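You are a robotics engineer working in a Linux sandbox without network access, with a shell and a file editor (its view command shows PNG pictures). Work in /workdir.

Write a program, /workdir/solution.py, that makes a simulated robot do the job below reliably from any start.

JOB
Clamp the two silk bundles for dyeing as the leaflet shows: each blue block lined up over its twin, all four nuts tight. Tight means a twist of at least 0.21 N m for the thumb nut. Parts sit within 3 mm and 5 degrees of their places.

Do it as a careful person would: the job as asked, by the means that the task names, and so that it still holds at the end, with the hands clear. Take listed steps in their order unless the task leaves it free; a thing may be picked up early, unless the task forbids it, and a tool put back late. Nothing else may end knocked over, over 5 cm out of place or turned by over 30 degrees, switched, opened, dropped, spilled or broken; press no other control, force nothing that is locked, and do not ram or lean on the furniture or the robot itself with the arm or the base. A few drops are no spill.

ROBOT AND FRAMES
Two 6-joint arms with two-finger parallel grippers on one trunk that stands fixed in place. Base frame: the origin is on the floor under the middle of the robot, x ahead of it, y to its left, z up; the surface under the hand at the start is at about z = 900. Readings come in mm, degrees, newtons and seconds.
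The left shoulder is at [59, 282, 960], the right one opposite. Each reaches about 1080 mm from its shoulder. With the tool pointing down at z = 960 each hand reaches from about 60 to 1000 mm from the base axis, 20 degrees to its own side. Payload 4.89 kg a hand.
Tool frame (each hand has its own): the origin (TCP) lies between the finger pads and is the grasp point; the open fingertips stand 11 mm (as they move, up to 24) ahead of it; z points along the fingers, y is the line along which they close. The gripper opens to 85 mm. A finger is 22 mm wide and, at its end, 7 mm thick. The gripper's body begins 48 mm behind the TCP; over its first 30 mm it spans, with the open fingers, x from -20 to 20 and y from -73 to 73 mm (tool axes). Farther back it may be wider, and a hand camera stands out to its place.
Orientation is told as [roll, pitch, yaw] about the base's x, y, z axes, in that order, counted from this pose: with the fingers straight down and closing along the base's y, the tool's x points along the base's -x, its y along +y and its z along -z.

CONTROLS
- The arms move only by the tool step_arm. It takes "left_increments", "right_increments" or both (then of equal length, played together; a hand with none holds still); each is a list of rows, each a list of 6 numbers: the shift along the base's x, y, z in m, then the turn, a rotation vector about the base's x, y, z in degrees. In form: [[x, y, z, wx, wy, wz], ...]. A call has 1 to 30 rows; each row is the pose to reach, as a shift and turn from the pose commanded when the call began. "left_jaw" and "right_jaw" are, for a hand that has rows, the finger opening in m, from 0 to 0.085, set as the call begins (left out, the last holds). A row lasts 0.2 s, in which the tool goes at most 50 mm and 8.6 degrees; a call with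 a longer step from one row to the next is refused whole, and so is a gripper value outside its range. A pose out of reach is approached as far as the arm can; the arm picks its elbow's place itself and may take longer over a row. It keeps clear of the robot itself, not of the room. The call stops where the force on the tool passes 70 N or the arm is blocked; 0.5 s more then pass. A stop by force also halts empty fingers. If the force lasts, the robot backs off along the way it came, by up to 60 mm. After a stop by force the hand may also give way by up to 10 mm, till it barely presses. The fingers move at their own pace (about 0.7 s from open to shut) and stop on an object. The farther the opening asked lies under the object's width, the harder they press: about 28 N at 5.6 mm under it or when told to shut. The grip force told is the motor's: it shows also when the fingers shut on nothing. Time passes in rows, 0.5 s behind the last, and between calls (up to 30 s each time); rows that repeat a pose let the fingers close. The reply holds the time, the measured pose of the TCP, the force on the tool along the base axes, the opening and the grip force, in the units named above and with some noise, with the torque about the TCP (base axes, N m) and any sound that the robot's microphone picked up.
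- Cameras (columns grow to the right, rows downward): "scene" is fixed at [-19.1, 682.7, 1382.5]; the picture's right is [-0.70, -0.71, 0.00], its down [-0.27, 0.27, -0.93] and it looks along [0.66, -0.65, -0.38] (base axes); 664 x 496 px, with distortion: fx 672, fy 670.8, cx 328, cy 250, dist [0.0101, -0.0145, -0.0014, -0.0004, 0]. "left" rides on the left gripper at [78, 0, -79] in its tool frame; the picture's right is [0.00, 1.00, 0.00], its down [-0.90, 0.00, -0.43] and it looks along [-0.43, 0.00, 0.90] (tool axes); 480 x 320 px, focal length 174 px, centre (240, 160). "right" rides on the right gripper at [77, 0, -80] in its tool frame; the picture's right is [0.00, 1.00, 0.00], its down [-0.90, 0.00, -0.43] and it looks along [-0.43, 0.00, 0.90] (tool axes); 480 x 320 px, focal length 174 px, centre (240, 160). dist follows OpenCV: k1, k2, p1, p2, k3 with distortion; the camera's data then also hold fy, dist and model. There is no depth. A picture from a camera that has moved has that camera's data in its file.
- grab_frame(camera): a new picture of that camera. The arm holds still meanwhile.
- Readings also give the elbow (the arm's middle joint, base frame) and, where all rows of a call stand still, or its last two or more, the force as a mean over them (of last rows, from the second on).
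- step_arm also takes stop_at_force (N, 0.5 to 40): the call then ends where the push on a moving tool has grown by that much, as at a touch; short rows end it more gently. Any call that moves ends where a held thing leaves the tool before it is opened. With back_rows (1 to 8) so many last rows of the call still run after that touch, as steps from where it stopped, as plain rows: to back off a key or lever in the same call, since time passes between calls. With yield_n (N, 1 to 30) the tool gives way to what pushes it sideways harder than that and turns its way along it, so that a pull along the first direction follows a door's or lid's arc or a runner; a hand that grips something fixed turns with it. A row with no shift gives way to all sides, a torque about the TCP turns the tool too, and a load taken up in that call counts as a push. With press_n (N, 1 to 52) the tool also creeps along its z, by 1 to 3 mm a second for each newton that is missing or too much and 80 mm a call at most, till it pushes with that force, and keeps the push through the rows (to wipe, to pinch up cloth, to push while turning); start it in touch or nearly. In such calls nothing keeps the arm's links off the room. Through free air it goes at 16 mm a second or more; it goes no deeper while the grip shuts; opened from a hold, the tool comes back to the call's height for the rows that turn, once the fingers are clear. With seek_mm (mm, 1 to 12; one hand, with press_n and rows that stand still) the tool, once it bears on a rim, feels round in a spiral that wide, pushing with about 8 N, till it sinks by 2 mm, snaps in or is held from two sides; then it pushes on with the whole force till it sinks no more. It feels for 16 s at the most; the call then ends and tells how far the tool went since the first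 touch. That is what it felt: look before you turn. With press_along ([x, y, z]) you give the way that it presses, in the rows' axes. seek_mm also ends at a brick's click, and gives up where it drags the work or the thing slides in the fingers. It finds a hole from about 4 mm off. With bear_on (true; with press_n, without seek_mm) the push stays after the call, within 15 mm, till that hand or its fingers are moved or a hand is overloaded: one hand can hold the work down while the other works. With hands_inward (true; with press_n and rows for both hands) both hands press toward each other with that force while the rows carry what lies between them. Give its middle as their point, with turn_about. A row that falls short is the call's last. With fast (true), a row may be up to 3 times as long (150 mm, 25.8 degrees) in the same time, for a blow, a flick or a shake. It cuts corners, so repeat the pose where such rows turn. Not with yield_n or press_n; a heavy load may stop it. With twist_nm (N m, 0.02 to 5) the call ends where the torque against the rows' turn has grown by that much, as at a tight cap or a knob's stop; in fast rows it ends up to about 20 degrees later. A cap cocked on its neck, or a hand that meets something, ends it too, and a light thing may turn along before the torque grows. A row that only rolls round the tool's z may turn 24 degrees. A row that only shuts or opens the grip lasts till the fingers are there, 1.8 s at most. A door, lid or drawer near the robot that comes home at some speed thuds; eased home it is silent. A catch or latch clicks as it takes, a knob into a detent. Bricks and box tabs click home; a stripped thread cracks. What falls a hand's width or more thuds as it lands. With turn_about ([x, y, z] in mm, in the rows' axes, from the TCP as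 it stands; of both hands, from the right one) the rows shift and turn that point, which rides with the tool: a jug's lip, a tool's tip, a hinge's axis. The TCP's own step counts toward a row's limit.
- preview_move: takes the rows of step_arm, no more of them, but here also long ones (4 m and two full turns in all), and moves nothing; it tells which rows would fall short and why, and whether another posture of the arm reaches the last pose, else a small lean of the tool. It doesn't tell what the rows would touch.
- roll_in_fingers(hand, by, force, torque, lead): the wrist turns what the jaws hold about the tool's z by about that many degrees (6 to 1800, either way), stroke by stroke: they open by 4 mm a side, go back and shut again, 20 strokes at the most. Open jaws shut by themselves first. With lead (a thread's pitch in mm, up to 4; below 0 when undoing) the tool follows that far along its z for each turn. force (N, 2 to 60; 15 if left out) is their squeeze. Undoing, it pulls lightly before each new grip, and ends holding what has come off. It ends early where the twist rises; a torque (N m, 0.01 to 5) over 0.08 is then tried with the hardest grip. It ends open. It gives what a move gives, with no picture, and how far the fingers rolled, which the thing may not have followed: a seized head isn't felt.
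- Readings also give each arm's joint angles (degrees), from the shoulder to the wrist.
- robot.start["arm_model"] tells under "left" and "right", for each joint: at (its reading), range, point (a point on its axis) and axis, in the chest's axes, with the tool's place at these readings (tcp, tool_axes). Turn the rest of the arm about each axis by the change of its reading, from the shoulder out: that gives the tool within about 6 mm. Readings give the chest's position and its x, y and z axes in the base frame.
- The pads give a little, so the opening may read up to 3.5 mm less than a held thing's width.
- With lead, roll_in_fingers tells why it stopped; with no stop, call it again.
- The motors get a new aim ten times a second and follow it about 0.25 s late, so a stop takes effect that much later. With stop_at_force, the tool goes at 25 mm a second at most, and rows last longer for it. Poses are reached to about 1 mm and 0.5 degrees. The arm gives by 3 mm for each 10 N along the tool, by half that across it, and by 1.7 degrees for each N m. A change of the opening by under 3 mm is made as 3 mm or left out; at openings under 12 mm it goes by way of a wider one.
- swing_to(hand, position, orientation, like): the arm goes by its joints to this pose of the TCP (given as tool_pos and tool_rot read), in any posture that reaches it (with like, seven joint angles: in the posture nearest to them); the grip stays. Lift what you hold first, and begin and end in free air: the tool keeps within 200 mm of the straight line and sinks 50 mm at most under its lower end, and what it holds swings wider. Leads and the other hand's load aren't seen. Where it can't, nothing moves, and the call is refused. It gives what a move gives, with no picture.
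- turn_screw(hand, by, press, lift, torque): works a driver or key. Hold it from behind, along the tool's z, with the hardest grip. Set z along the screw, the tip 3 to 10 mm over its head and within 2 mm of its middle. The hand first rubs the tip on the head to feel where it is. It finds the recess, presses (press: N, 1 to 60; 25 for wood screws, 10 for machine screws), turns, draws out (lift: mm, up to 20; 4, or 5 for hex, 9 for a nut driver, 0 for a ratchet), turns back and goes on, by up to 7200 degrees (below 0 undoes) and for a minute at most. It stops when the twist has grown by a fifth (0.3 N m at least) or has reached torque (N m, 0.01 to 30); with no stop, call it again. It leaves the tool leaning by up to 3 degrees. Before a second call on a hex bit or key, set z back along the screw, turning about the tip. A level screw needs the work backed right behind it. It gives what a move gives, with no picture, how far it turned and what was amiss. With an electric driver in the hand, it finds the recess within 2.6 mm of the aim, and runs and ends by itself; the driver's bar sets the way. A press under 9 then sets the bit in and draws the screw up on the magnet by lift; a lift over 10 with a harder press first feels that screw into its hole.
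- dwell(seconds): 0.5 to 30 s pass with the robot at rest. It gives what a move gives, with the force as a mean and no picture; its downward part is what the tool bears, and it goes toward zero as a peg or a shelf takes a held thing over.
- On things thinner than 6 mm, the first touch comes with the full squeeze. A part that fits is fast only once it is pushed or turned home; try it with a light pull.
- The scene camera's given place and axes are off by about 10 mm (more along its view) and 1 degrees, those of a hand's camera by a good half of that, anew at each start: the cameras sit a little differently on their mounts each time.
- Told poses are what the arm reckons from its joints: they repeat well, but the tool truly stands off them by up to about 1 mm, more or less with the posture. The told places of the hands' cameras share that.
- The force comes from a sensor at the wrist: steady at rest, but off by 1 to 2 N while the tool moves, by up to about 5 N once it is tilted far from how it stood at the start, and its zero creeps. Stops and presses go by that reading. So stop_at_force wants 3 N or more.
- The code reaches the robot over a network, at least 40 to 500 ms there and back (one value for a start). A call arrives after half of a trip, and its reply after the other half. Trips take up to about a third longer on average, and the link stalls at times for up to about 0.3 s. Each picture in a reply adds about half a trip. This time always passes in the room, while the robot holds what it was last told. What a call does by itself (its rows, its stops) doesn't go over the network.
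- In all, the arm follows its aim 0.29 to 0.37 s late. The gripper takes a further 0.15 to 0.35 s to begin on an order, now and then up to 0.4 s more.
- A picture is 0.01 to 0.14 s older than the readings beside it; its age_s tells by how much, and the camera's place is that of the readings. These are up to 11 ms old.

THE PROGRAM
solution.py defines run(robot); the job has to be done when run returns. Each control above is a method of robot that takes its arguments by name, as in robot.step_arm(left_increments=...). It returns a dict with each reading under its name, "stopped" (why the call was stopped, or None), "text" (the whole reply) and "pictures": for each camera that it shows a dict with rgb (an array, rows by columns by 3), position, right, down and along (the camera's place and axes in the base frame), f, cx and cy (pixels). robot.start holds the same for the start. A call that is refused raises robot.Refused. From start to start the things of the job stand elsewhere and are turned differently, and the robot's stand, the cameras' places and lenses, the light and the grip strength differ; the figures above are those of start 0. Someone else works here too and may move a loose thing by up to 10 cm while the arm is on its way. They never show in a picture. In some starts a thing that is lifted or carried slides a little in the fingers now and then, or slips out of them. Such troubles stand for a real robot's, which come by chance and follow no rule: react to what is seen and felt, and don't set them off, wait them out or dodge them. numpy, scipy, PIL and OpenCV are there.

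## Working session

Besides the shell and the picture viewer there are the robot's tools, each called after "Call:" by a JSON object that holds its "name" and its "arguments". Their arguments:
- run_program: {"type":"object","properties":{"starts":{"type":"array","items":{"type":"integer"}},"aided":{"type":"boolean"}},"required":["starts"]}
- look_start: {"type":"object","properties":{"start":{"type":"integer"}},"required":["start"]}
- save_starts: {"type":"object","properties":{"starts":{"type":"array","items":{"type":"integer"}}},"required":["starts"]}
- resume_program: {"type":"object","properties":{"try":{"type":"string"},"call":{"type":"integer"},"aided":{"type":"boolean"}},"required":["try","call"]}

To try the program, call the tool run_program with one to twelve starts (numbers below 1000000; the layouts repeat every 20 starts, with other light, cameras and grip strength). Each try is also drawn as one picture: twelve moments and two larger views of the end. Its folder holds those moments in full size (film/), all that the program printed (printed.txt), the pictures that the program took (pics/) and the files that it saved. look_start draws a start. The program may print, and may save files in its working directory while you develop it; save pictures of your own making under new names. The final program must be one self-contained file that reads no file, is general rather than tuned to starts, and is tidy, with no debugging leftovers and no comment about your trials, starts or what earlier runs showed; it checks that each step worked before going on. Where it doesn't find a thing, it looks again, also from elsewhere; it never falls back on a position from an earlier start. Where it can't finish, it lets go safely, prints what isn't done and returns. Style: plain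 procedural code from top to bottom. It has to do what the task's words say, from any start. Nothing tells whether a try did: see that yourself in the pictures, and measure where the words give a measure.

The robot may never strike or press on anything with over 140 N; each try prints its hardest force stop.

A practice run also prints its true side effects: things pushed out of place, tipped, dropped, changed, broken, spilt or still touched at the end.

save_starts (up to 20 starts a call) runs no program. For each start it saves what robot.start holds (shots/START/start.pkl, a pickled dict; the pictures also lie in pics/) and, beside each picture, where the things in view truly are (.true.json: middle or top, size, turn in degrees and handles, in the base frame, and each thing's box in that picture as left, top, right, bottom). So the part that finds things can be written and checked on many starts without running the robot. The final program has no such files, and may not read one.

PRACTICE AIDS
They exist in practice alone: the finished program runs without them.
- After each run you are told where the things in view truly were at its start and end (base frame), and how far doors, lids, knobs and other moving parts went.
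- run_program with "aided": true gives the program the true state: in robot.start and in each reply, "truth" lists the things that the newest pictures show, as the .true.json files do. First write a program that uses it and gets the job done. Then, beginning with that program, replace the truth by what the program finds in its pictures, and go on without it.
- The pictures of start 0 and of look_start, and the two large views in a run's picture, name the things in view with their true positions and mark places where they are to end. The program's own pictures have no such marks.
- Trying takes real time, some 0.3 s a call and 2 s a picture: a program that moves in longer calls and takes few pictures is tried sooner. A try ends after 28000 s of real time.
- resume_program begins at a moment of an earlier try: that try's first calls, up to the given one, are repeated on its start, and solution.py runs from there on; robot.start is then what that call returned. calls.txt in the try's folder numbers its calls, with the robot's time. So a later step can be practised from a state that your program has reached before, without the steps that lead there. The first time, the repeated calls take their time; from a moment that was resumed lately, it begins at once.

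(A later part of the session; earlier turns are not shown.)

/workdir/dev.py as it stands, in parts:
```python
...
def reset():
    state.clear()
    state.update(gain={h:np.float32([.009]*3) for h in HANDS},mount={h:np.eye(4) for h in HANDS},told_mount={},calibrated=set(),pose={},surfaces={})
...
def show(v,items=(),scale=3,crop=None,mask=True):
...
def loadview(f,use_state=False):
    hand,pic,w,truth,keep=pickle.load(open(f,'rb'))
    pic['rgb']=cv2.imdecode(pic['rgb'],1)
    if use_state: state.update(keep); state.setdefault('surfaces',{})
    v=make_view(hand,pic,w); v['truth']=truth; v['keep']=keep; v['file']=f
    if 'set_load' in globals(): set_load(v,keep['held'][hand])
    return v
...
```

```bash
cd /workdir && for d in runs/016_start*; do echo == $d; grep -E "place .*False|pick .*False|find_parts|seek_mm|slide_clear|sits_right.*False|find_base_again|fit_base.*False" $d/log.txt | cut -c1-170; done
```

```text
== runs/016_start121
[  80   95] find_parts [v0 v6 v7 v8] -> [v0 v6 v7 v8] 
[  99  111] pick plan(white ('right', False, 0, 0) cost 4 tgt (655.9 54.4 921.0) y89.8 t0.0 ) -> True 
[ 120  132] place plan(white ('right', False, 0, 0) cost 4 tgt (655.9 54.4 921.0) y89.8 t0.0 ) -> True 
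[ 138  148] pick plan(yellow ('left', False, 0, 0) cost 3 tgt (655.2 -116.0 921.0) y89.8 t0.0 ) -> True 
[ 159  171] place plan(yellow ('left', False, 0, 0) cost 3 tgt (655.2 -116.0 921.0) y89.8 t0.0 ) -> True 
[ 180  191] pick plan(round ('right', False, -12, 0) cost 11 tgt (656.5 55.6 935.0) y-60.0 t0.0 ) -> True 
[ 213  230] place plan(round ('right', False, -12, 0) cost 11 tgt (656.5 55.6 935.0) y-60.0 t0.0 ) -> True 
[ 232  247] pick plan(square ('left', False, 0, 0) cost 1 tgt (654.9 -115.9 935.0) y44.8 t0.0 ) -> True 
[ 253  269] place plan(square ('left', False, 0, 0) cost 1 tgt (654.9 -115.9 935.0) y44.8 t0.0 ) -> True 
[ 268  279] pick plan(bar ('left', False, 0, 0) cost 3 tgt (656.0 55.6 950.0) y90.0 t0.0 ) -> True 
[ 290  297] place plan(bar ('left', False, 0, 0) cost 3 tgt (656.0 55.6 950.0) y90.0 t0.0 ) -> True 
[ 308  309] pick plan(bar ('right', False, 0, 0) cost 8 tgt (656.2 -114.5 950.0) y90.0 t0.0 ) -> True 
[ 330  328] place plan(bar ('right', False, 0, 0) cost 8 tgt (656.2 -114.5 950.0) y90.0 t0.0 ) -> True 
[ 350  344] pick plan(nut ('left', False, 0, 0) cost -2 tgt (656.3 104.2 967.6) y-0.2 t0.0 ) -> True 
[ 370  362] place plan(nut ('left', False, 0, 0) cost -2 tgt (656.3 104.2 967.6) y-0.2 t0.0 ) -> True 
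[ 382  372] pick plan(nut ('left', False, 0, 0) cost -0 tgt (655.7 5.6 967.6) y-14.9 t0.0 ) -> True 
[ 402  393] place plan(nut ('left', False, 0, 0) cost -0 tgt (655.7 5.6 967.6) y-14.9 t0.0 ) -> True 
[ 421  407] pick plan(nut ('right', False, 0, 0) cost 1 tgt (655.4 -64.6 967.6) y-14.9 t0.0 ) -> True 
[ 441  425] place plan(nut ('right', False, 0, 0) cost 1 tgt (655.4 -64.6 967.6) y-14.9 t0.0 ) -> True 
[ 456  439] pick plan(nut ('right', False, 12, 0) cost 6 tgt (750.0 -98.0 900.0) y-30.0 t0.0 relay) -> True 
[ 476  456] place plan(nut ('right', False, 12, 0) cost 6 tgt (750.0 -98.0 900.0) y-30.0 t0.0 relay) -> True 
[ 487  465] pick plan(nut ('right', False, 0, 0) cost -3 tgt (654.8 -165.7 967.6) y-30.1 t0.0 ) -> True 
[ 507  485] place plan(nut ('right', False, 0, 0) cost -3 tgt (654.8 -165.7 967.6) y-30.1 t0.0 ) -> True 
[ 509  487] find_base_again right -> None 
[ 853 1072] find_base_again left -> None 
== runs/016_start122
[  77   89] find_parts [v0 v6 v7 v8] -> [v0 v6 v7 v8] 
[  93  103] pick plan(white ('right', False, 0, 0) cost 3 tgt (663.9 56.5 921.0) y-84.5 t0.0 ) -> True 
[ 114  126] place plan(white ('right', False, 0, 0) cost 3 tgt (663.9 56.5 921.0) y-84.5 t0.0 ) -> True 
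[ 114  127] sits_right right white@(664.9 51.6 921.0) y-84.4 t0.0 (-85.0 0.0 21.0) y-0.0 t0.0 -> False (5.1 0.5 0.0) y0.2 t0.0 TRUE [665, 52, 928] y-84 t0
[ 132  141] pick plan(white ('left', False, 0, 0) cost 3 tgt (663.9 56.6 921.0) y-84.6 t0.0 ) -> True 
[ 149  160] place plan(white ('left', False, 0, 0) cost 3 tgt (663.9 56.6 921.0) y-84.6 t0.0 ) -> True 
[ 160  170] pick plan(yellow ('left', False, 0, 0) cost 5 tgt (680.2 -112.8 921.0) y-84.6 t0.0 ) -> True 
[ 184  196] place plan(yellow ('left', False, 0, 0) cost 5 tgt (680.2 -112.8 921.0) y-84.6 t0.0 ) -> True 
[ 202  215] pick plan(round ('right', False, -12, 0) cost 11 tgt (664.0 56.3 935.0) y-69.5 t0.0 ) -> True 
[ 222  237] place plan(round ('right', False, -12, 0) cost 11 tgt (664.0 56.3 935.0) y-69.5 t0.0 ) -> True 
[ 235  249] pick plan(square ('left', False, 0, 0) cost 2 tgt (679.8 -112.6 935.0) y50.4 t0.0 ) -> False 
[ 253  267] find_parts -> [v46 v47 v48 v49] 
[ 271  279] pick plan(square ('left', False, 0, 0) cost 1 tgt (679.8 -112.6 935.0) y50.4 t0.0 ) -> True 
[ 291  294] place plan(square ('left', False, 0, 0) cost 1 tgt (679.8 -112.6 935.0) y50.4 t0.0 ) -> True 
[ 308  306] pick plan(bar ('right', False, 0, 0) cost 7 tgt (663.8 56.2 950.0) y-84.5 t0.0 ) -> True 
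[ 333  328] place plan(bar ('right', False, 0, 0) cost 7 tgt (663.8 56.2 950.0) y-84.5 t0.0 ) -> True 
[ 351  340] pick plan(bar ('left', False, -12, 0) cost 21 tgt (800.0 -14.0 900.0) y135.0 t0.0 relay) -> True 
[ 370  355] place plan(bar ('left', False, -12, 0) cost 21 tgt (800.0 -14.0 900.0) y135.0 t0.0 relay) -> True 
[ 387  365] pick plan(bar ('right', False, 0, 0) cost 8 tgt (679.9 -112.9 950.0) y-84.6 t0.0 ) -> True 
[ 411  385] place plan(bar ('right', False, 0, 0) cost 8 tgt (679.9 -112.9 950.0) y-84.6 t0.0 ) -> True 
[ 429  397] pick plan(nut ('left', False, 0, 0) cost -3 tgt (659.1 105.7 967.6) y-9.6 t0.0 ) -> True 
[ 485  451] place plan(nut ('left', False, 0, 0) cost -3 tgt (659.1 105.7 967.6) y-9.6 t0.0 ) -> True 
[ 497  460] pick plan(nut ('left', False, 0, 0) cost -1 tgt (667.9 6.0 967.6) y-9.4 t0.0 ) -> True 
[ 515  478] place plan(nut ('left', False, 0, 0) cost -1 tgt (667.9 6.0 967.6) y-9.4 t0.0 ) -> True 
[ 533  491] pick plan(nut ('right', False, 0, 0) cost -1 tgt (674.4 -63.9 967.6) y5.6 t0.0 ) -> True 
[ 551  510] place plan(nut ('right', False, 0, 0) cost -1 tgt (674.4 -63.9 967.6) y5.6 t0.0 ) -> True 
[ 563  521] pick plan(nut ('right', False, 0, 0) cost 9 tgt (683.5 -163.2 967.6) y50.6 t0.0 ) -> True 
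[ 582  542] place plan(nut ('right', False, 0, 0) cost 9 tgt (683.5 -163.2 967.6) y50.6 t0.0 ) -> True 
[ 584  544] find_base_again right -> None 
[ 925 1175] find_base_again left -> None 
== runs/016_start123
[  77   87] find_parts [v0 v6 v7 v8] -> [v0 v6 v7 v8] 
[  94  102] pick plan(white ('right', False, 12, 0) cost 17 tgt (609.7 39.6 921.0) y-79.1 t0.0 ) -> True 
[ 115  123] place plan(white ('right', False, 12, 0) cost 17 tgt (609.7 39.6 921.0) y-79.1 t0.0 ) -> True 
[ 132  137] pick plan(yellow ('left', False, 0, 0) cost 4 tgt (641.6 -127.9 921.0) y-79.2 t0.0 ) -> True 
[ 153  160] place plan(yellow ('left', False, 0, 0) cost 4 tgt (641.6 -127.9 921.0) y-79.2 t0.0 ) -> True 
[ 172  177] pick plan(round ('right', False, -12, 0) cost 11 tgt (609.9 39.2 935.0) y-64.1 t0.0 ) -> True 
[ 191  197] place plan(round ('right', False, -12, 0) cost 11 tgt (609.9 39.2 935.0) y-64.1 t0.0 ) -> True 
[ 208  212] pick plan(square ('left', False, 0, 0) cost 2 tgt (641.7 -127.3 935.0) y55.8 t0.0 ) -> True 
[ 228  234] place plan(square ('left', False, 0, 0) cost 2 tgt (641.7 -127.3 935.0) y55.8 t0.0 ) -> True 
[ 242  246] pick plan(bar ('left', False, 0, 0) cost 3 tgt (609.5 39.3 950.0) y100.9 t0.0 ) -> True 
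[ 263  272] place plan(bar ('left', False, 0, 0) cost 3 tgt (609.5 39.3 950.0) y100.9 t0.0 ) -> True 
[ 281  289] pick plan(bar ('right', False, 0, 0) cost 3 tgt (642.2 -127.7 950.0) y100.9 t0.0 ) -> True 
[ 302  310] place plan(bar ('right', False, 0, 0) cost 3 tgt (642.2 -127.7 950.0) y100.9 t0.0 ) -> True 
[ 321  323] pick plan(nut ('left', False, 0, 0) cost -2 tgt (600.5 88.5 967.6) y-4.2 t0.0 ) -> True 
[ 340  339] place plan(nut ('left', False, 0, 0) cost -2 tgt (600.5 88.5 967.6) y-4.2 t0.0 ) -> True 
[ 357  353] pick plan(nut ('right', False, 0, 0) cost -3 tgt (618.7 -9.9 967.6) y26.1 t0.0 ) -> True 
[ 377  372] place plan(nut ('right', False, 0, 0) cost -3 tgt (618.7 -9.9 967.6) y26.1 t0.0 ) -> True 
[ 389  381] pick plan(nut ('right', False, 0, 0) cost -2 tgt (631.1 -78.3 967.6) y11.1 t0.0 ) -> True 
[ 408  399] place plan(nut ('right', False, 0, 0) cost -2 tgt (631.1 -78.3 967.6) y11.1 t0.0 ) -> True 
[ 420  408] pick plan(nut ('right', False, 0, 0) cost -1 tgt (650.2 -176.5 967.6) y-18.9 t0.0 ) -> True 
[ 471  451] place plan(nut ('right', False, 0, 0) cost -1 tgt (650.2 -176.5 967.6) y-18.9 t0.0 ) -> True 
[ 473  453] find_base_again right -> None 
[ 826 1083] find_base_again left -> None 
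== runs/016_start126
[  82   91] find_parts [v0 v6 v7 v8] -> [v0 v6 v7 v8] 
[ 101  108] pick plan(white ('right', False, 24, 0) cost 42 tgt (568.6 166.4 921.0) y-88.9 t0.0 ) -> True 
[ 127  134] place plan(white ('right', False, 24, 0) cost 42 tgt (568.6 166.4 921.0) y-88.9 t0.0 ) -> True 
[ 148  151] pick plan(yellow ('left', False, 0, 0) cost 4 tgt (571.8 -4.2 921.0) y-88.9 t0.0 ) -> True 
[ 174  179] place plan(yellow ('left', False, 0, 0) cost 4 tgt (571.8 -4.2 921.0) y-88.9 t0.0 ) -> True 
[ 190  194] pick plan(round ('left', False, 0, 0) cost 0 tgt (569.1 166.5 935.0) y-13.9 t0.0 ) -> True 
[ 211  217] place plan(round ('left', False, 0, 0) cost 0 tgt (569.1 166.5 935.0) y-13.9 t0.0 ) -> True 
[ 224  230] pick plan(square ('left', False, 0, 0) cost -1 tgt (571.7 -3.6 935.0) y46.1 t0.0 ) -> True 
[ 247  254] place plan(square ('left', False, 0, 0) cost -1 tgt (571.7 -3.6 935.0) y46.1 t0.0 ) -> True 
[ 261  268] pick plan(bar ('left', False, 0, 0) cost 0 tgt (568.9 166.4 950.0) y91.0 t0.0 ) -> True 
[ 284  294] place plan(bar ('left', False, 0, 0) cost 0 tgt (568.9 166.4 950.0) y91.0 t0.0 ) -> True 
[ 297  305] pick plan(bar ('left', False, 0, 0) cost 6 tgt (571.7 -3.0 950.0) y-89.0 t0.0 ) -> True 
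[ 325  328] place plan(bar ('left', False, 0, 0) cost 6 tgt (571.7 -3.0 950.0) y-89.0 t0.0 ) -> True 
[ 340  339] pick plan(nut ('left', False, 0, 0) cost -6 tgt (568.2 216.5 967.6) y-29.0 t0.0 ) -> True 
[ 362  359] place plan(nut ('left', False, 0, 0) cost -6 tgt (568.2 216.5 967.6) y-29.0 t0.0 ) -> True 
[ 375  370] pick plan(nut ('left', False, 0, 0) cost -2 tgt (568.5 116.6 967.6) y1.3 t0.0 ) -> True 
[ 396  388] place plan(nut ('left', False, 0, 0) cost -2 tgt (568.5 116.6 967.6) y1.3 t0.0 ) -> True 
[ 414  401] pick plan(nut ('right', False, 0, 0) cost -1 tgt (570.8 46.2 967.6) y16.3 t0.0 ) -> True 
[ 436  418] place plan(nut ('right', False, 0, 0) cost -1 tgt (570.8 46.2 967.6) y16.3 t0.0 ) -> True 
[ 448  427] pick plan(nut ('right', False, 0, 0) cost -0 tgt (572.2 -52.9 967.6) y-13.8 t0.0 ) -> True 
[ 486  461] place plan(nut ('right', False, 0, 0) cost -0 tgt (572.2 -52.9 967.6) y-13.8 t0.0 ) -> True 
[ 488  463] find_base_again right -> None 
[ 864 1104] find_base_again left -> None 
== runs/016_start127
[  82   90] find_parts [v0 v6 v7 v8] -> [v0 v6 v7 v8] 
[ 100  106] pick plan(white ('right', False, 0, 0) cost 3 tgt (603.2 14.5 921.0) y-89.7 t0.0 ) -> True 
[ 126  132] place plan(white ('right', False, 0, 0) cost 3 tgt (603.2 14.5 921.0) y-89.7 t0.0 ) -> True 
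[ 144  148] pick plan(yellow ('right', False, 0, 0) cost 5 tgt (604.4 -155.4 921.0) y90.3 t0.0 ) -> True 
[ 166  170] place plan(yellow ('right', False, 0, 0) cost 5 tgt (604.4 -155.4 921.0) y90.3 t0.0 ) -> True 
[ 181  185] pick plan(round ('right', False, 0, 0) cost -1 tgt (603.1 14.1 935.0) y-44.7 t0.0 ) -> True 
[ 202  207] place plan(round ('right', False, 0, 0) cost -1 tgt (603.1 14.1 935.0) y-44.7 t0.0 ) -> True 
[ 221  224] pick plan(square ('left', False, 0, 0) cost 3 tgt (604.0 -155.8 935.0) y135.3 t0.0 ) -> True 
[ 242  248] place plan(square ('left', False, 0, 0) cost 3 tgt (604.0 -155.8 935.0) y135.3 t0.0 ) -> True 
[ 257  261] pick plan(bar ('right', False, 0, 0) cost 5 tgt (602.7 13.9 950.0) y-89.7 t0.0 ) -> False 
[ 281  282] find_parts -> [v46 v47 v48 v49] 
[ 295  294] pick plan(bar ('right', False, 0, 0) cost 4 tgt (602.7 13.9 950.0) y-89.7 t0.0 ) -> True 
[ 323  319] place plan(bar ('right', False, 0, 0) cost 4 tgt (602.7 13.9 950.0) y-89.7 t0.0 ) -> True 
[ 347  336] slide_clear bar@(681.6 -353.6 900.0) y171.7 t0.0 -> True 
[ 370  352] find_parts -> [v58 v59 v60 v61] 
[ 384  362] pick plan(bar ('right', False, 0, 0) cost 19 tgt (604.4 -155.8 950.0) y-89.7 t0.0 ) -> True 
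[ 410  383] place plan(bar ('right', False, 0, 0) cost 19 tgt (604.4 -155.8 950.0) y-89.7 t0.0 ) -> True 
[ 425  395] pick plan(nut ('right', False, 0, 0) cost -2 tgt (603.0 64.5 967.6) y30.3 t0.0 ) -> True 
[ 464  433] place plan(nut ('right', False, 0, 0) cost -2 tgt (603.0 64.5 967.6) y30.3 t0.0 ) -> True 
[ 478  444] pick plan(nut ('right', False, 0, 0) cost -1 tgt (603.3 -35.7 967.6) y15.4 t0.0 ) -> True 
[ 499  463] place plan(nut ('right', False, 0, 0) cost -1 tgt (603.3 -35.7 967.6) y15.4 t0.0 ) -> True 
[ 518  476] pick plan(nut ('left', False, 0, 0) cost 0 tgt (603.3 -104.8 967.6) y-14.5 t0.0 ) -> True 
[ 540  495] place plan(nut ('left', False, 0, 0) cost 0 tgt (603.3 -104.8 967.6) y-14.5 t0.0 ) -> True 
[ 560  508] pick plan(nut ('right', False, 0, 0) cost 3 tgt (602.7 -206.4 967.6) y90.3 t0.0 ) -> True 
[ 583  530] place plan(nut ('right', False, 0, 0) cost 3 tgt (602.7 -206.4 967.6) y90.3 t0.0 ) -> True 
[ 585  532] find_base_again right -> None 
[ 931 1123] find_base_again left -> None 
== runs/016_start128
[  72   88] find_parts [v0 v6 v7 v8] -> [v0 v6 v7 v8] 
[  88  102] pick plan(white ('right', False, 0, 0) cost -0 tgt (754.5 4.7 921.0) y-90.1 t0.0 ) -> True 
[ 106  121] place plan(white ('right', False, 0, 0) cost -0 tgt (754.5 4.7 921.0) y-90.1 t0.0 ) -> True 
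[ 124  136] pick plan(yellow ('left', False, 24, 0) cost 30 tgt (754.7 -165.7 921.0) y89.9 t0.0 ) -> True 
[ 142  156] place plan(yellow ('left', False, 24, 0) cost 30 tgt (754.7 -165.7 921.0) y89.9 t0.0 ) -> True 
[ 161  174] pick plan(round ('right', False, 0, 0) cost 1 tgt (754.9 5.4 935.0) y-104.9 t0.0 ) -> True 
[ 180  193] place plan(round ('right', False, 0, 0) cost 1 tgt (754.9 5.4 935.0) y-104.9 t0.0 ) -> True 
[ 192  205] pick plan(square ('right', False, 12, 0) cost 23 tgt (754.3 -165.7 935.0) y-135.0 t0.0 ) -> True 
[ 215  233] place plan(square ('right', False, 12, 0) cost 23 tgt (754.3 -165.7 935.0) y-135.0 t0.0 ) -> True 
[ 230  247] pick plan(bar ('left', False, 0, 0) cost 1 tgt (754.6 4.7 950.0) y-90.0 t0.0 ) -> True 
[ 252  273] place plan(bar ('left', False, 0, 0) cost 1 tgt (754.6 4.7 950.0) y-90.0 t0.0 ) -> True 
[ 269  287] pick plan(bar ('right', False, -12, 0) cost 14 tgt (718.0 -312.0 900.0) y-45.0 t0.0 relay) -> True 
[ 289  304] place plan(bar ('right', False, -12, 0) cost 14 tgt (718.0 -312.0 900.0) y-45.0 t0.0 relay) -> True 
[ 299  311] pick plan(bar ('right', False, 0, 0) cost -1 tgt (755.7 -164.3 950.0) y90.1 t0.0 ) -> True 
[ 320  328] place plan(bar ('right', False, 0, 0) cost -1 tgt (755.7 -164.3 950.0) y90.1 t0.0 ) -> True 
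[ 334  340] pick plan(nut ('right', False, 0, 0) cost -2 tgt (754.6 54.1 967.6) y30.0 t0.0 ) -> True 
[ 367  371] place plan(nut ('right', False, 0, 0) cost -2 tgt (754.6 54.1 967.6) y30.0 t0.0 ) -> True 
[ 378  380] pick plan(nut ('right', False, 0, 0) cost -2 tgt (754.4 -45.7 967.6) y-0.1 t0.0 ) -> True 
[ 396  396] place plan(nut ('right', False, 0, 0) cost -2 tgt (754.4 -45.7 967.6) y-0.1 t0.0 ) -> True 
[ 407  404] pick plan(nut ('right', False, 0, 0) cost -1 tgt (753.9 -114.9 967.6) y0.0 t0.0 ) -> True 
[ 424  419] place plan(nut ('right', False, 0, 0) cost -1 tgt (753.9 -114.9 967.6) y0.0 t0.0 ) -> True 
[ 437  430] pick plan(nut ('right', False, -24, 0) cost 12 tgt (848.0 -248.0 900.0) y105.0 t0.0 relay) -> True 
[ 457  447] place plan(nut ('right', False, -24, 0) cost 12 tgt (848.0 -248.0 900.0) y105.0 t0.0 relay) -> True 
[ 459  448] pick plan(nut ('right', False, 0, 0) cost -4 tgt (753.3 -214.9 967.6) y104.9 t0.0 ) -> False 
[ 481  463] find_parts -> [v85 v86 v87 v88] 
[ 492  471] pick plan(nut ('right', False, 0, 0) cost -4 tgt (753.3 -214.9 967.6) y-0.1 t0.0 ) -> True 
< truncated lines 161-172 >
... (578.6 -153.5 935.0) y48.7 t0.0 ) -> True 
[ 269  279] place plan(square ('left', False, 0, 0) cost 3 tgt (578.6 -153.5 935.0) y48.7 t0.0 ) -> True 
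[ 283  289] pick plan(bar ('left', False, 0, 0) cost 4 tgt (566.9 16.3 950.0) y93.8 t0.0 ) -> True 
[ 305  308] place plan(bar ('left', False, 0, 0) cost 4 tgt (566.9 16.3 950.0) y93.8 t0.0 ) -> True 
[ 325  322] pick plan(bar ('right', False, 24, 0) cost 23 tgt (742.0 -62.0 900.0) y90.0 t0.0 relay) -> True 
[ 344  337] place plan(bar ('right', False, 24, 0) cost 23 tgt (742.0 -62.0 900.0) y90.0 t0.0 relay) -> True 
[ 354  345] pick plan(bar ('right', False, 0, 0) cost 2 tgt (578.0 -153.8 950.0) y93.7 t0.0 ) -> True 
[ 375  362] place plan(bar ('right', False, 0, 0) cost 2 tgt (578.0 -153.8 950.0) y93.7 t0.0 ) -> True 
[ 389  373] pick plan(nut ('right', False, 0, 0) cost -0 tgt (565.0 66.0 967.6) y3.7 t0.0 ) -> True 
[ 409  389] place plan(nut ('right', False, 0, 0) cost -0 tgt (565.0 66.0 967.6) y3.7 t0.0 ) -> True 
[ 421  400] pick plan(nut ('right', False, 0, 0) cost -1 tgt (570.8 -34.5 967.6) y3.7 t0.0 ) -> True 
[ 448  425] place plan(nut ('right', False, 0, 0) cost -1 tgt (570.8 -34.5 967.6) y3.7 t0.0 ) -> True 
[ 460  434] pick plan(nut ('right', False, 0, 0) cost -1 tgt (574.7 -104.4 967.6) y-11.2 t0.0 ) -> True 
[ 479  451] place plan(nut ('right', False, 0, 0) cost -1 tgt (574.7 -104.4 967.6) y-11.2 t0.0 ) -> True 
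[ 490  460] pick plan(nut ('right', False, 0, 0) cost 10 tgt (580.8 -203.8 967.6) y3.8 t0.0 ) -> True 
[ 511  478] place plan(nut ('right', False, 0, 0) cost 10 tgt (580.8 -203.8 967.6) y3.8 t0.0 ) -> True 
[ 513  480] find_base_again right -> None 
[ 854 1067] find_base_again left -> None 
== runs/016_start131
[  74   87] find_parts [v0 v6 v7 v8] -> [v0 v6 v7 v8] 
[  89  100] pick plan(white ('right', False, 0, 0) cost 2 tgt (703.8 103.4 921.0) y-85.4 t0.0 ) -> True 
[ 109  120] place plan(white ('right', False, 0, 0) cost 2 tgt (703.8 103.4 921.0) y-85.4 t0.0 ) -> True 
[ 126  135] pick plan(yellow ('left', False, 0, 0) cost 4 tgt (716.7 -65.9 921.0) y94.5 t0.0 ) -> True 
[ 145  155] place plan(yellow ('left', False, 0, 0) cost 4 tgt (716.7 -65.9 921.0) y94.5 t0.0 ) -> True 
[ 171  177] pick plan(round ('right', False, 24, 0) cost 24 tgt (703.5 102.4 935.0) y154.7 t0.0 ) -> True 
[ 198  207] place plan(round ('right', False, 24, 0) cost 24 tgt (703.5 102.4 935.0) y154.7 t0.0 ) -> True 
[ 215  222] pick plan(square ('left', False, 0, 0) cost 2 tgt (717.1 -66.5 935.0) y49.6 t0.0 ) -> True 
[ 233  243] place plan(square ('left', False, 0, 0) cost 2 tgt (717.1 -66.5 935.0) y49.6 t0.0 ) -> True 
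[ 247  256] pick plan(bar ('left', False, 0, 0) cost 3 tgt (703.0 102.3 950.0) y94.7 t0.0 ) -> True 
[ 266  277] place plan(bar ('left', False, 0, 0) cost 3 tgt (703.0 102.3 950.0) y94.7 t0.0 ) -> True 
[ 283  292] pick plan(bar ('right', False, 0, 0) cost 3 tgt (717.4 -67.1 950.0) y94.6 t0.0 ) -> True 
[ 303  311] place plan(bar ('right', False, 0, 0) cost 3 tgt (717.4 -67.1 950.0) y94.6 t0.0 ) -> True 
[ 320  323] pick plan(nut ('left', False, 0, 0) cost -4 tgt (699.9 153.2 967.6) y-10.4 t0.0 ) -> True 
[ 338  339] place plan(nut ('left', False, 0, 0) cost -4 tgt (699.9 153.2 967.6) y-10.4 t0.0 ) -> True 
[ 349  348] pick plan(nut ('left', False, 0, 0) cost -1 tgt (707.2 52.1 967.6) y-10.3 t0.0 ) -> True 
[ 367  363] place plan(nut ('left', False, 0, 0) cost -1 tgt (707.2 52.1 967.6) y-10.3 t0.0 ) -> True 
[ 383  375] pick plan(nut ('right', False, 0, 0) cost -2 tgt (712.6 -17.9 967.6) y4.8 t0.0 ) -> True 
[ 410  398] place plan(nut ('right', False, 0, 0) cost -2 tgt (712.6 -17.9 967.6) y4.8 t0.0 ) -> True 
[ 410  399] sits_right right nut@(713.0 -16.6 967.6) y4.7 t0.0 (35.0 0.0 67.6) y90.0 t0.0 -> False (0.0 0.0 0.0) y0.0 t0.0 TRUE [707, 53, 976] y-123 t0
[ 412  401] pick plan(nut ('right', False, 0, 0) cost -0 tgt (713.0 -16.6 967.6) y4.7 t0.0 ) -> False 
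[ 435  416] find_parts -> [v75 v76 v77 v78] 
[ 445  424] pick plan(nut ('right', False, 0, 0) cost 12 tgt (713.0 -16.6 967.6) y19.7 t0.0 ) -> True 
[ 452  431] fit_base v85 -> False (709.9 18.2 900.0) y-85.3 t0.0 TRUE [710, 18, 936] y-85 t0
[ 464  441] place plan(nut ('right', False, 0, 0) cost 12 tgt (713.0 -16.6 967.6) y19.7 t0.0 ) -> True 
[ 483  464] pick plan(nut ('left', False, -12, 0) cost 8 tgt (628.0 -72.0 900.0) y-15.0 t0.0 relay) -> True 
[ 502  481] place plan(nut ('left', False, -12, 0) cost 8 tgt (628.0 -72.0 900.0) y-15.0 t0.0 relay) -> True 
[ 519  491] pick plan(nut ('right', False, 0, 0) cost -2 tgt (720.6 -116.5 967.6) y-10.3 t0.0 ) -> True 
[ 538  508] place plan(nut ('right', False, 0, 0) cost -2 tgt (720.6 -116.5 967.6) y-10.3 t0.0 ) -> True 
[ 538  509] sits_right right nut@(716.9 -116.7 967.6) y-10.4 t0.0 (135.0 -0.0 67.6) y75.0 t0.0 -> False (-3.6 -1.0 0.0) y-0.0 t0.0 TRUE [721, -116, 970] y-138 t180
[ 544  513] pick plan(nut ('right', False, 0, 0) cost -2 tgt (720.6 -116.3 967.6) y-10.4 t0.0 ) -> False 
[ 599  554] find_parts -> [v100 v101 v102 v103] 
[ 656  599] find_parts -> [v116 v117 v118 v119] 
== runs/016_start133
[  80  100] find_parts [v0 v6 v7 v8] -> [v0 v6 v7 v8] 
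[ 105  120] pick plan(white ('left', False, 0, 0) cost 3 tgt (654.7 104.8 921.0) y90.0 t0.0 ) -> True 
[ 125  141] place plan(white ('left', False, 0, 0) cost 3 tgt (654.7 104.8 921.0) y90.0 t0.0 ) -> True 
[ 139  154] pick plan(yellow ('left', False, 0, 0) cost 1 tgt (654.5 -65.3 921.0) y-90.0 t0.0 ) -> True 
[ 160  177] place plan(yellow ('left', False, 0, 0) cost 1 tgt (654.5 -65.3 921.0) y-90.0 t0.0 ) -> True 
[ 176  191] pick plan(round ('left', False, -24, 0) cost 22 tgt (654.4 104.3 935.0) y-29.9 t0.0 ) -> True 
[ 179  195] place plan(round ('left', False, -24, 0) cost 22 tgt (654.4 104.3 935.0) y-29.9 t0.0 ) -> False 
[ 203  218] find_parts -> [v35 v36 v37 v38] 
[ 218  233] pick plan(round ('right', False, -24, 0) cost 22 tgt (654.4 104.3 935.0) y-74.9 t0.0 ) -> True 
[ 238  255] place plan(round ('right', False, -24, 0) cost 22 tgt (654.4 104.3 935.0) y-74.9 t0.0 ) -> True 
[ 257  272] pick plan(square ('left', False, 0, 0) cost 3 tgt (654.7 -65.4 935.0) y45.0 t0.0 ) -> True 
[ 276  290] place plan(square ('left', False, 0, 0) cost 3 tgt (654.7 -65.4 935.0) y45.0 t0.0 ) -> True 
[ 290  300] pick plan(bar ('left', False, 0, 0) cost 0 tgt (654.1 104.7 950.0) y90.1 t0.0 ) -> True 
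[ 312  317] place plan(bar ('left', False, 0, 0) cost 0 tgt (654.1 104.7 950.0) y90.1 t0.0 ) -> True 
[ 333  331] pick plan(bar ('right', False, 0, 0) cost 6 tgt (654.6 -65.4 950.0) y90.0 t0.0 ) -> True 
[ 354  348] place plan(bar ('right', False, 0, 0) cost 6 tgt (654.6 -65.4 950.0) y90.0 t0.0 ) -> True 
[ 372  362] pick plan(nut ('left', False, 0, 0) cost -4 tgt (654.7 154.5 967.6) y-15.0 t0.0 ) -> True 
[ 392  378] place plan(nut ('left', False, 0, 0) cost -4 tgt (654.7 154.5 967.6) y-15.0 t0.0 ) -> True 
[ 405  388] pick plan(nut ('left', False, 0, 0) cost -1 tgt (654.1 54.2 967.6) y0.1 t0.0 ) -> True 
[ 425  406] place plan(nut ('left', False, 0, 0) cost -1 tgt (654.1 54.2 967.6) y0.1 t0.0 ) -> True 
[ 438  416] pick plan(nut ('left', False, 0, 0) cost 0 tgt (654.5 -16.2 967.6) y45.1 t0.0 ) -> True 
[ 481  452] place plan(nut ('left', False, 0, 0) cost 0 tgt (654.5 -16.2 967.6) y45.1 t0.0 ) -> True 
[ 493  461] pick plan(nut ('left', False, 0, 0) cost 3 tgt (654.2 -116.3 967.6) y-14.9 t0.0 ) -> True 
[ 513  477] place plan(nut ('left', False, 0, 0) cost 3 tgt (654.2 -116.3 967.6) y-14.9 t0.0 ) -> True 
[ 522  482] find_base_again right -> None 
[ 958 1246] find_base_again left -> None 
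== runs/016_start137
[  75   99] find_parts [v0 v6 v7 v8] -> [v0 v6 v7 v8] 
[  92  115] pick plan(white ('right', False, 0, 0) cost 4 tgt (625.5 67.8 921.0) y-87.8 t0.0 ) -> True 
[ 115  140] place plan(white ('right', False, 0, 0) cost 4 tgt (625.5 67.8 921.0) y-87.8 t0.0 ) -> True 
[ 132  154] pick plan(yellow ('left', False, 0, 0) cost 3 tgt (631.8 -102.1 921.0) y92.1 t0.0 ) -> True 
[ 151  176] place plan(yellow ('left', False, 0, 0) cost 3 tgt (631.8 -102.1 921.0) y92.1 t0.0 ) -> True 
[ 170  193] pick plan(round ('right', False, -24, 0) cost 22 tgt (625.3 67.3 935.0) y-12.7 t0.0 ) -> True 
[ 189  215] place plan(round ('right', False, -24, 0) cost 22 tgt (625.3 67.3 935.0) y-12.7 t0.0 ) -> True 
[ 206  233] pick plan(square ('left', False, 0, 0) cost 1 tgt (632.2 -101.9 935.0) y47.3 t0.0 ) -> True 
[ 225  255] place plan(square ('left', False, 0, 0) cost 1 tgt (632.2 -101.9 935.0) y47.3 t0.0 ) -> True 
[ 238  268] pick plan(bar ('left', False, 0, 0) cost 2 tgt (624.8 67.3 950.0) y92.3 t0.0 ) -> True 
[ 258  289] place plan(bar ('left', False, 0, 0) cost 2 tgt (624.8 67.3 950.0) y92.3 t0.0 ) -> True 
[ 276  301] pick plan(bar ('right', False, 12, 0) cost 7 tgt (680.0 -226.0 900.0) y-0.0 t0.0 relay) -> True 
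[ 295  318] place plan(bar ('right', False, 12, 0) cost 7 tgt (680.0 -226.0 900.0) y-0.0 t0.0 relay) -> True 
[ 304  325] pick plan(bar ('right', False, 0, 0) cost -1 tgt (632.3 -102.5 950.0) y92.3 t0.0 ) -> True 
[ 326  344] place plan(bar ('right', False, 0, 0) cost -1 tgt (632.3 -102.5 950.0) y92.3 t0.0 ) -> True 
[ 344  357] pick plan(nut ('left', False, 0, 0) cost -2 tgt (623.6 117.7 967.6) y-42.8 t0.0 ) -> True 
[ 362  374] place plan(nut ('left', False, 0, 0) cost -2 tgt (623.6 117.7 967.6) y-42.8 t0.0 ) -> True 
[ 380  387] pick plan(nut ('right', False, 0, 0) cost -1 tgt (627.2 17.5 967.6) y17.4 t0.0 ) -> True 
[ 414  418] place plan(nut ('right', False, 0, 0) cost -1 tgt (627.2 17.5 967.6) y17.4 t0.0 ) -> True 
[ 425  426] pick plan(nut ('right', False, 0, 0) cost -1 tgt (629.7 -52.5 967.6) y2.2 t0.0 ) -> True 
[ 458  456] place plan(nut ('right', False, 0, 0) cost -1 tgt (629.7 -52.5 967.6) y2.2 t0.0 ) -> True 
[ 468  464] pick plan(nut ('right', False, 0, 0) cost -1 tgt (633.7 -152.7 967.6) y-12.7 t0.0 ) -> True 
[ 501  493] place plan(nut ('right', False, 0, 0) cost -1 tgt (633.7 -152.7 967.6) y-12.7 t0.0 ) -> True 
[ 503  495] find_base_again right -> None 
[1062 1533] find_base_again left -> None 
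== runs/016_start138
[  80   92] find_parts [v0 v6 v7 v8] -> [v0 v6 v7 v8] 
[ 104  110] pick plan(white ('left', False, 24, 0) cost 42 tgt (655.0 156.3 921.0) y-90.1 t0.0 ) -> True 
[ 126  134] place plan(white ('left', False, 24, 0) cost 42 tgt (655.0 156.3 921.0) y-90.1 t0.0 ) -> True 
[ 140  146] pick plan(yellow ('left', False, 0, 0) cost 1 tgt (655.4 -14.9 921.0) y90.1 t0.0 ) -> True 
[ 160  167] place plan(yellow ('left', False, 0, 0) cost 1 tgt (655.4 -14.9 921.0) y90.1 t0.0 ) -> True 
[ 176  182] pick plan(round ('left', False, -24, 0) cost 22 tgt (654.5 155.5 935.0) y-14.9 t0.0 ) -> True 
[ 197  204] place plan(round ('left', False, -24, 0) cost 22 tgt (654.5 155.5 935.0) y-14.9 t0.0 ) -> True 
[ 210  218] pick plan(square ('left', False, 0, 0) cost -1 tgt (655.2 -15.0 935.0) y45.1 t0.0 ) -> True 
[ 231  240] place plan(square ('left', False, 0, 0) cost -1 tgt (655.2 -15.0 935.0) y45.1 t0.0 ) -> True 
[ 245  253] pick plan(bar ('left', False, 0, 0) cost 1 tgt (654.7 155.7 950.0) y90.1 t0.0 ) -> True 
[ 266  272] place plan(bar ('left', False, 0, 0) cost 1 tgt (654.7 155.7 950.0) y90.1 t0.0 ) -> True 
[ 278  280] pick plan(bar ('left', False, 0, 0) cost 6 tgt (655.5 -14.5 950.0) y-89.9 t0.0 ) -> True 
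[ 304  302] place plan(bar ('left', False, 0, 0) cost 6 tgt (655.5 -14.5 950.0) y-89.9 t0.0 ) -> True 
[ 318  313] pick plan(nut ('left', False, 0, 0) cost -4 tgt (654.7 205.3 967.6) y-15.0 t0.0 ) -> True 
[ 337  330] place plan(nut ('left', False, 0, 0) cost -4 tgt (654.7 205.3 967.6) y-15.0 t0.0 ) -> True 
[ 350  341] pick plan(nut ('left', False, 0, 0) cost -2 tgt (655.2 105.7 967.6) y0.1 t0.0 ) -> True 
[ 369  356] place plan(nut ('left', False, 0, 0) cost -2 tgt (655.2 105.7 967.6) y0.1 t0.0 ) -> True 
[ 380  365] pick plan(nut ('left', False, 0, 0) cost -2 tgt (655.2 36.1 967.6) y15.2 t0.0 ) -> True 
[ 400  381] place plan(nut ('left', False, 0, 0) cost -2 tgt (655.2 36.1 967.6) y15.2 t0.0 ) -> True 
[ 418  394] pick plan(nut ('right', False, 0, 0) cost -1 tgt (654.9 -63.9 967.6) y-14.8 t0.0 ) -> True 
[ 438  410] place plan(nut ('right', False, 0, 0) cost -1 tgt (654.9 -63.9 967.6) y-14.8 t0.0 ) -> True 
[ 440  412] find_base_again right -> None 
[1005 1432] find_base_again left -> None 
== runs/016_start139
[  78  100] find_parts [v0 v6 v7 v8] -> [v0 v6 v7 v8] 
[  96  115] pick plan(white ('right', False, 12, 0) cost 27 tgt (655.6 104.8 921.0) y-90.0 t0.0 ) -> True 
[ 120  140] place plan(white ('right', False, 12, 0) cost 27 tgt (655.6 104.8 921.0) y-90.0 t0.0 ) -> True 
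[ 137  156] pick plan(yellow ('left', False, 0, 0) cost 3 tgt (655.3 -65.2 921.0) y-90.0 t0.0 ) -> True 
[ 160  180] place plan(yellow ('left', False, 0, 0) cost 3 tgt (655.3 -65.2 921.0) y-90.0 t0.0 ) -> True 
[ 177  196] pick plan(round ('left', False, -12, 0) cost 14 tgt (655.8 104.7 935.0) y30.0 t0.0 ) -> True 
[ 198  219] place plan(round ('left', False, -12, 0) cost 14 tgt (655.8 104.7 935.0) y30.0 t0.0 ) -> True 
[ 210  234] pick plan(square ('left', False, 0, 0) cost 1 tgt (655.4 -65.6 935.0) y44.9 t0.0 ) -> True 
[ 230  255] place plan(square ('left', False, 0, 0) cost 1 tgt (655.4 -65.6 935.0) y44.9 t0.0 ) -> True 
[ 243  268] pick plan(bar ('left', False, 0, 0) cost 1 tgt (655.7 104.8 950.0) y90.0 t0.0 ) -> True 
[ 280  303] place plan(bar ('left', False, 0, 0) cost 1 tgt (655.7 104.8 950.0) y90.0 t0.0 ) -> True 
[ 292  312] pick plan(bar ('left', False, -12, 0) cost 18 tgt (796.0 -6.0 900.0) y90.0 t0.0 relay) -> True 
[ 312  327] place plan(bar ('left', False, -12, 0) cost 18 tgt (796.0 -6.0 900.0) y90.0 t0.0 relay) -> True 
[ 330  340] pick plan(bar ('right', False, 0, 0) cost 3 tgt (655.8 -65.5 950.0) y90.0 t0.0 ) -> True 
[ 352  357] place plan(bar ('right', False, 0, 0) cost 3 tgt (655.8 -65.5 950.0) y90.0 t0.0 ) -> True 
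[ 370  370] pick plan(nut ('left', False, 0, 0) cost -4 tgt (656.1 155.0 967.6) y-15.1 t0.0 ) -> True 
[ 399  394] place plan(nut ('left', False, 0, 0) cost -4 tgt (656.1 155.0 967.6) y-15.1 t0.0 ) -> True 
[ 411  404] pick plan(nut ('left', False, 0, 0) cost -0 tgt (654.7 55.6 967.6) y0.3 t0.0 ) -> True 
[ 431  422] place plan(nut ('left', False, 0, 0) cost -0 tgt (654.7 55.6 967.6) y0.3 t0.0 ) -> True 
[ 449  435] pick plan(nut ('right', False, 0, 0) cost -1 tgt (654.7 -13.9 967.6) y15.4 t0.0 ) -> True 
[ 468  452] place plan(nut ('right', False, 0, 0) cost -1 tgt (654.7 -13.9 967.6) y15.4 t0.0 ) -> True 
[ 491  468] pick plan(nut ('left', False, -24, 0) cost 24 tgt (750.0 -46.0 900.0) y-45.0 t0.0 relay) -> True 
[ 511  485] place plan(nut ('left', False, -24, 0) cost 24 tgt (750.0 -46.0 900.0) y-45.0 t0.0 relay) -> True 
[ 530  499] pick plan(nut ('right', False, 0, 0) cost -1 tgt (654.6 -114.2 967.6) y-44.6 t0.0 ) -> True 
[ 549  515] place plan(nut ('right', False, 0, 0) cost -1 tgt (654.6 -114.2 967.6) y-44.6 t0.0 ) -> True 
[ 551  517] find_base_again right -> None 
[1044 1386] find_base_again left -> None 
```

```bash
cd /workdir && sed -n 236,262p runs/016_start131/log.txt | cut -c1-330; cat runs/016_start131/printed.txt | tail -5
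```

```text
[ 375  369] look 68 right (617.8 -199.6 1025.6) y15.1 t0.3 w 44.1
[ 375  369] refit_part right nut@(619.4 -199.6 900.0) y-0.0 t0.0 -> True TRUE [619, -200, 908] y-131 t0
[ 377  370] look 69 right (619.1 -199.2 957.3) y15.1 t0.3 w 44.1
[ 377  370] refit_part right nut@(619.2 -199.9 900.0) y-0.0 t0.0 -> True TRUE [619, -200, 908] y-131 t0
[ 381  372]    play right 10 {'stop_at_force': 5} (619.0 -199.3 927.5) y15.1 t0.3 F [-0.3, -1.0, -0.2] T [0.13, -0.05, 0.03] w 44.1 []
[ 383  375] look 70 right (619.0 -199.4 927.6) y15.1 t0.3 w 29.3
[ 383  375] fit_in_hand v70 nut (-0.9 -0.0 27.5) y15.0 t0.0 -> [(-0.7 -0.2 27.1) y15.0 t0.5 0.97] 
[ 383  375] pick plan(nut ('right', False, 0, 0) cost -2 tgt (712.6 -17.9 967.6) y4.8 t0.0 ) -> True 
[ 389  380] look 71 right (710.9 -17.3 1025.8) y20.1 t0.6 w 29.3
[ 389  380] fit_in_hand v71 nut (-0.7 -0.2 27.1) y15.0 t0.5 -> [(-0.8 -0.3 27.2) y15.0 t0.5 1.00] 
[ 389  380] check_load right v71 -> True in_hand [-0.93 -0.   27.43] seen-first [-0.11 -0.09  0.1 ] (711.2 -17.3 998.2) y5.1 t0.6 | TRUE [711, -18, 1006] y-127 t0
[ 389  380] fit_base v71 -> True (709.6 18.1 900.0) y-85.3 t0.0 TRUE [710, 18, 936] y-85 t0
[ 390  381] look 72 right (712.3 -17.8 1009.6) y19.6 t0.2 w 29.3
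[ 390  381] fit_in_hand v72 nut (-0.8 -0.3 27.2) y15.0 t0.5 -> [(-0.9 -0.3 27.3) y15.0 t0.5 1.00] 
[ 390  381] check_load right v72 -> True in_hand [-0.93 -0.   27.37] seen-first [-0.22 -0.09  0.19] (712.8 -17.2 982.0) y4.6 t0.2 | TRUE [712, -18, 990] y-127 t0
[ 390  381] fit_base v72 -> True (709.5 18.4 900.0) y-85.4 t0.0 TRUE [710, 18, 936] y-85 t0
[ 396  386] creep right (711.5 -16.8 1002.9) y19.6 t0.0 -> None err [ 0.02 -0.34  0.43] yaw 0.02
[ 397  388]    play right 7 {'stop_at_force': 9} (711.2 -17.0 1000.4) y19.6 t0.3 F [0.5, 0.0, -0.5] T [0.0, 0.06, 0.01] w 28.1 ["stopped in row 5 (right hand): the force on the tool changed by as much as was asked; the commanded pose now lies on the row's line, as far along as the tool got"]
[ 397  388] load_level right -> 973.03 
[ 403  393] creep right (710.4 -17.1 1002.9) y19.6 t0.0 -> None err [0.26 0.63 0.03] yaw 0.02
[ 405  395]    play right 7 {'stop_at_force': 9} (711.6 -16.7 996.1) y19.6 t0.4 F [0.3, -0.2, 0.2] T [0.01, 0.06, 0.02] w 28.1 ["stopped in row 7 (right hand): the force on the tool changed by as much as was asked; the commanded pose now lies on the row's line, as far along as the tool got"]
[ 405  395] load_level right -> 968.74 
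[ 405  395] put_on_studs right (712.3 -16.5 967.6) y4.6 t0.0 -> True 
[ 410  398] place plan(nut ('right', False, 0, 0) cost -2 tgt (712.6 -17.9 967.6) y4.8 t0.0 ) -> True 
[ 410  399] look 73 right (711.3 -16.8 1031.2) y19.6 t0.4 w 44.1
[ 410  399] fit_base v73 -> True (710.1 18.3 900.0) y-85.3 t0.0 TRUE [710, 18, 936] y-85 t0
[ 410  399] sits_right right nut@(713.0 -16.6 967.6) y4.7 t0.0 (35.0 0.0 67.6) y90.0 t0.0 -> False (0.0 0.0 0.0) y0.0 t0.0 TRUE [707, 53, 976] y-123 t0
Stopped: no nut is to be found.
Not done: nut at +135 mm, tightening at the round block, tightening at the square block.
```

```bash
cd /workdir && cat > t12.py <<'EOF'
from dev import *
import sys
d=sys.argv[1]; ns=[int(a) for a in sys.argv[2:]]
reset(); ims=[]
for n in ns:
    v=loadview(f'{d}/v{n:03d}.pkl',True)
    ims.append(show(v,scale=2,mask=False))
    print(n,[(t['name'],t['centre'],t['tilt']) for t in v['truth'] or [] if 'nut' in t['name']])
while len(ims)%2: ims.append(ims[0]*0)
cv2.imwrite('v/a.png',np.vstack([np.hstack(ims[i:i+2]) for i in range(0,len(ims),2)]))
EOF
python t12.py runs/016_start131 72 73 76 86; grep -n "" runs/016_start131/calls.txt | awk -F'[ :]+' '{print}' | sed -n '/ 39[0-9]\.\| 40[0-9]\.\| 41[0-2]\./p' | cut -c1-200 | head -40
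```

```text
72 [('thumb nut', [699.0, 152.0, 976.0], 0), ('thumb nut', [707.0, 53.0, 976.0], 0), ('thumb nut', [712.0, -18.0, 990.0], 0), ('thumb nut', [832.0, -211.0, 908.0], 0)]
73 [('thumb nut', [699.0, 152.0, 976.0], 0), ('thumb nut', [707.0, 53.0, 976.0], 0), ('thumb nut', [894.0, 55.0, 914.0], 180), ('thumb nut', [832.0, -211.0, 908.0], 0)]
76 [('thumb nut', [699.0, 152.0, 976.0], 0), ('thumb nut', [707.0, 53.0, 976.0], 0), ('thumb nut', [894.0, 55.0, 914.0], 180), ('thumb nut', [832.0, -211.0, 908.0], 0)]
86 [('thumb nut', [699.0, 152.0, 976.0], 0), ('thumb nut', [707.0, 53.0, 976.0], 0), ('thumb nut', [894.0, 55.0, 914.0], 180), ('thumb nut', [713.0, -17.0, 976.0], 0)]
266:266 391.1 s step_arm
267:267 392.2 s step_arm
268:268 393.4 s step_arm
269:269 394.5 s step_arm
270:270 395.7 s step_arm
271:271 397.3 s step_arm
272:272 398.4 s step_arm
273:273 399.6 s step_arm
274:274 400.7 s step_arm
275:275 401.9 s step_arm
276:276 403.0 s step_arm
277:277 405.0 s step_arm
278:278 407.0 s step_arm
279:279 408.5 s step_arm
280:280 409.7 s step_arm
281:281 409.7 s grab_frame
282:282 412.1 s step_arm
283:283 412.1 s grab_frame
```

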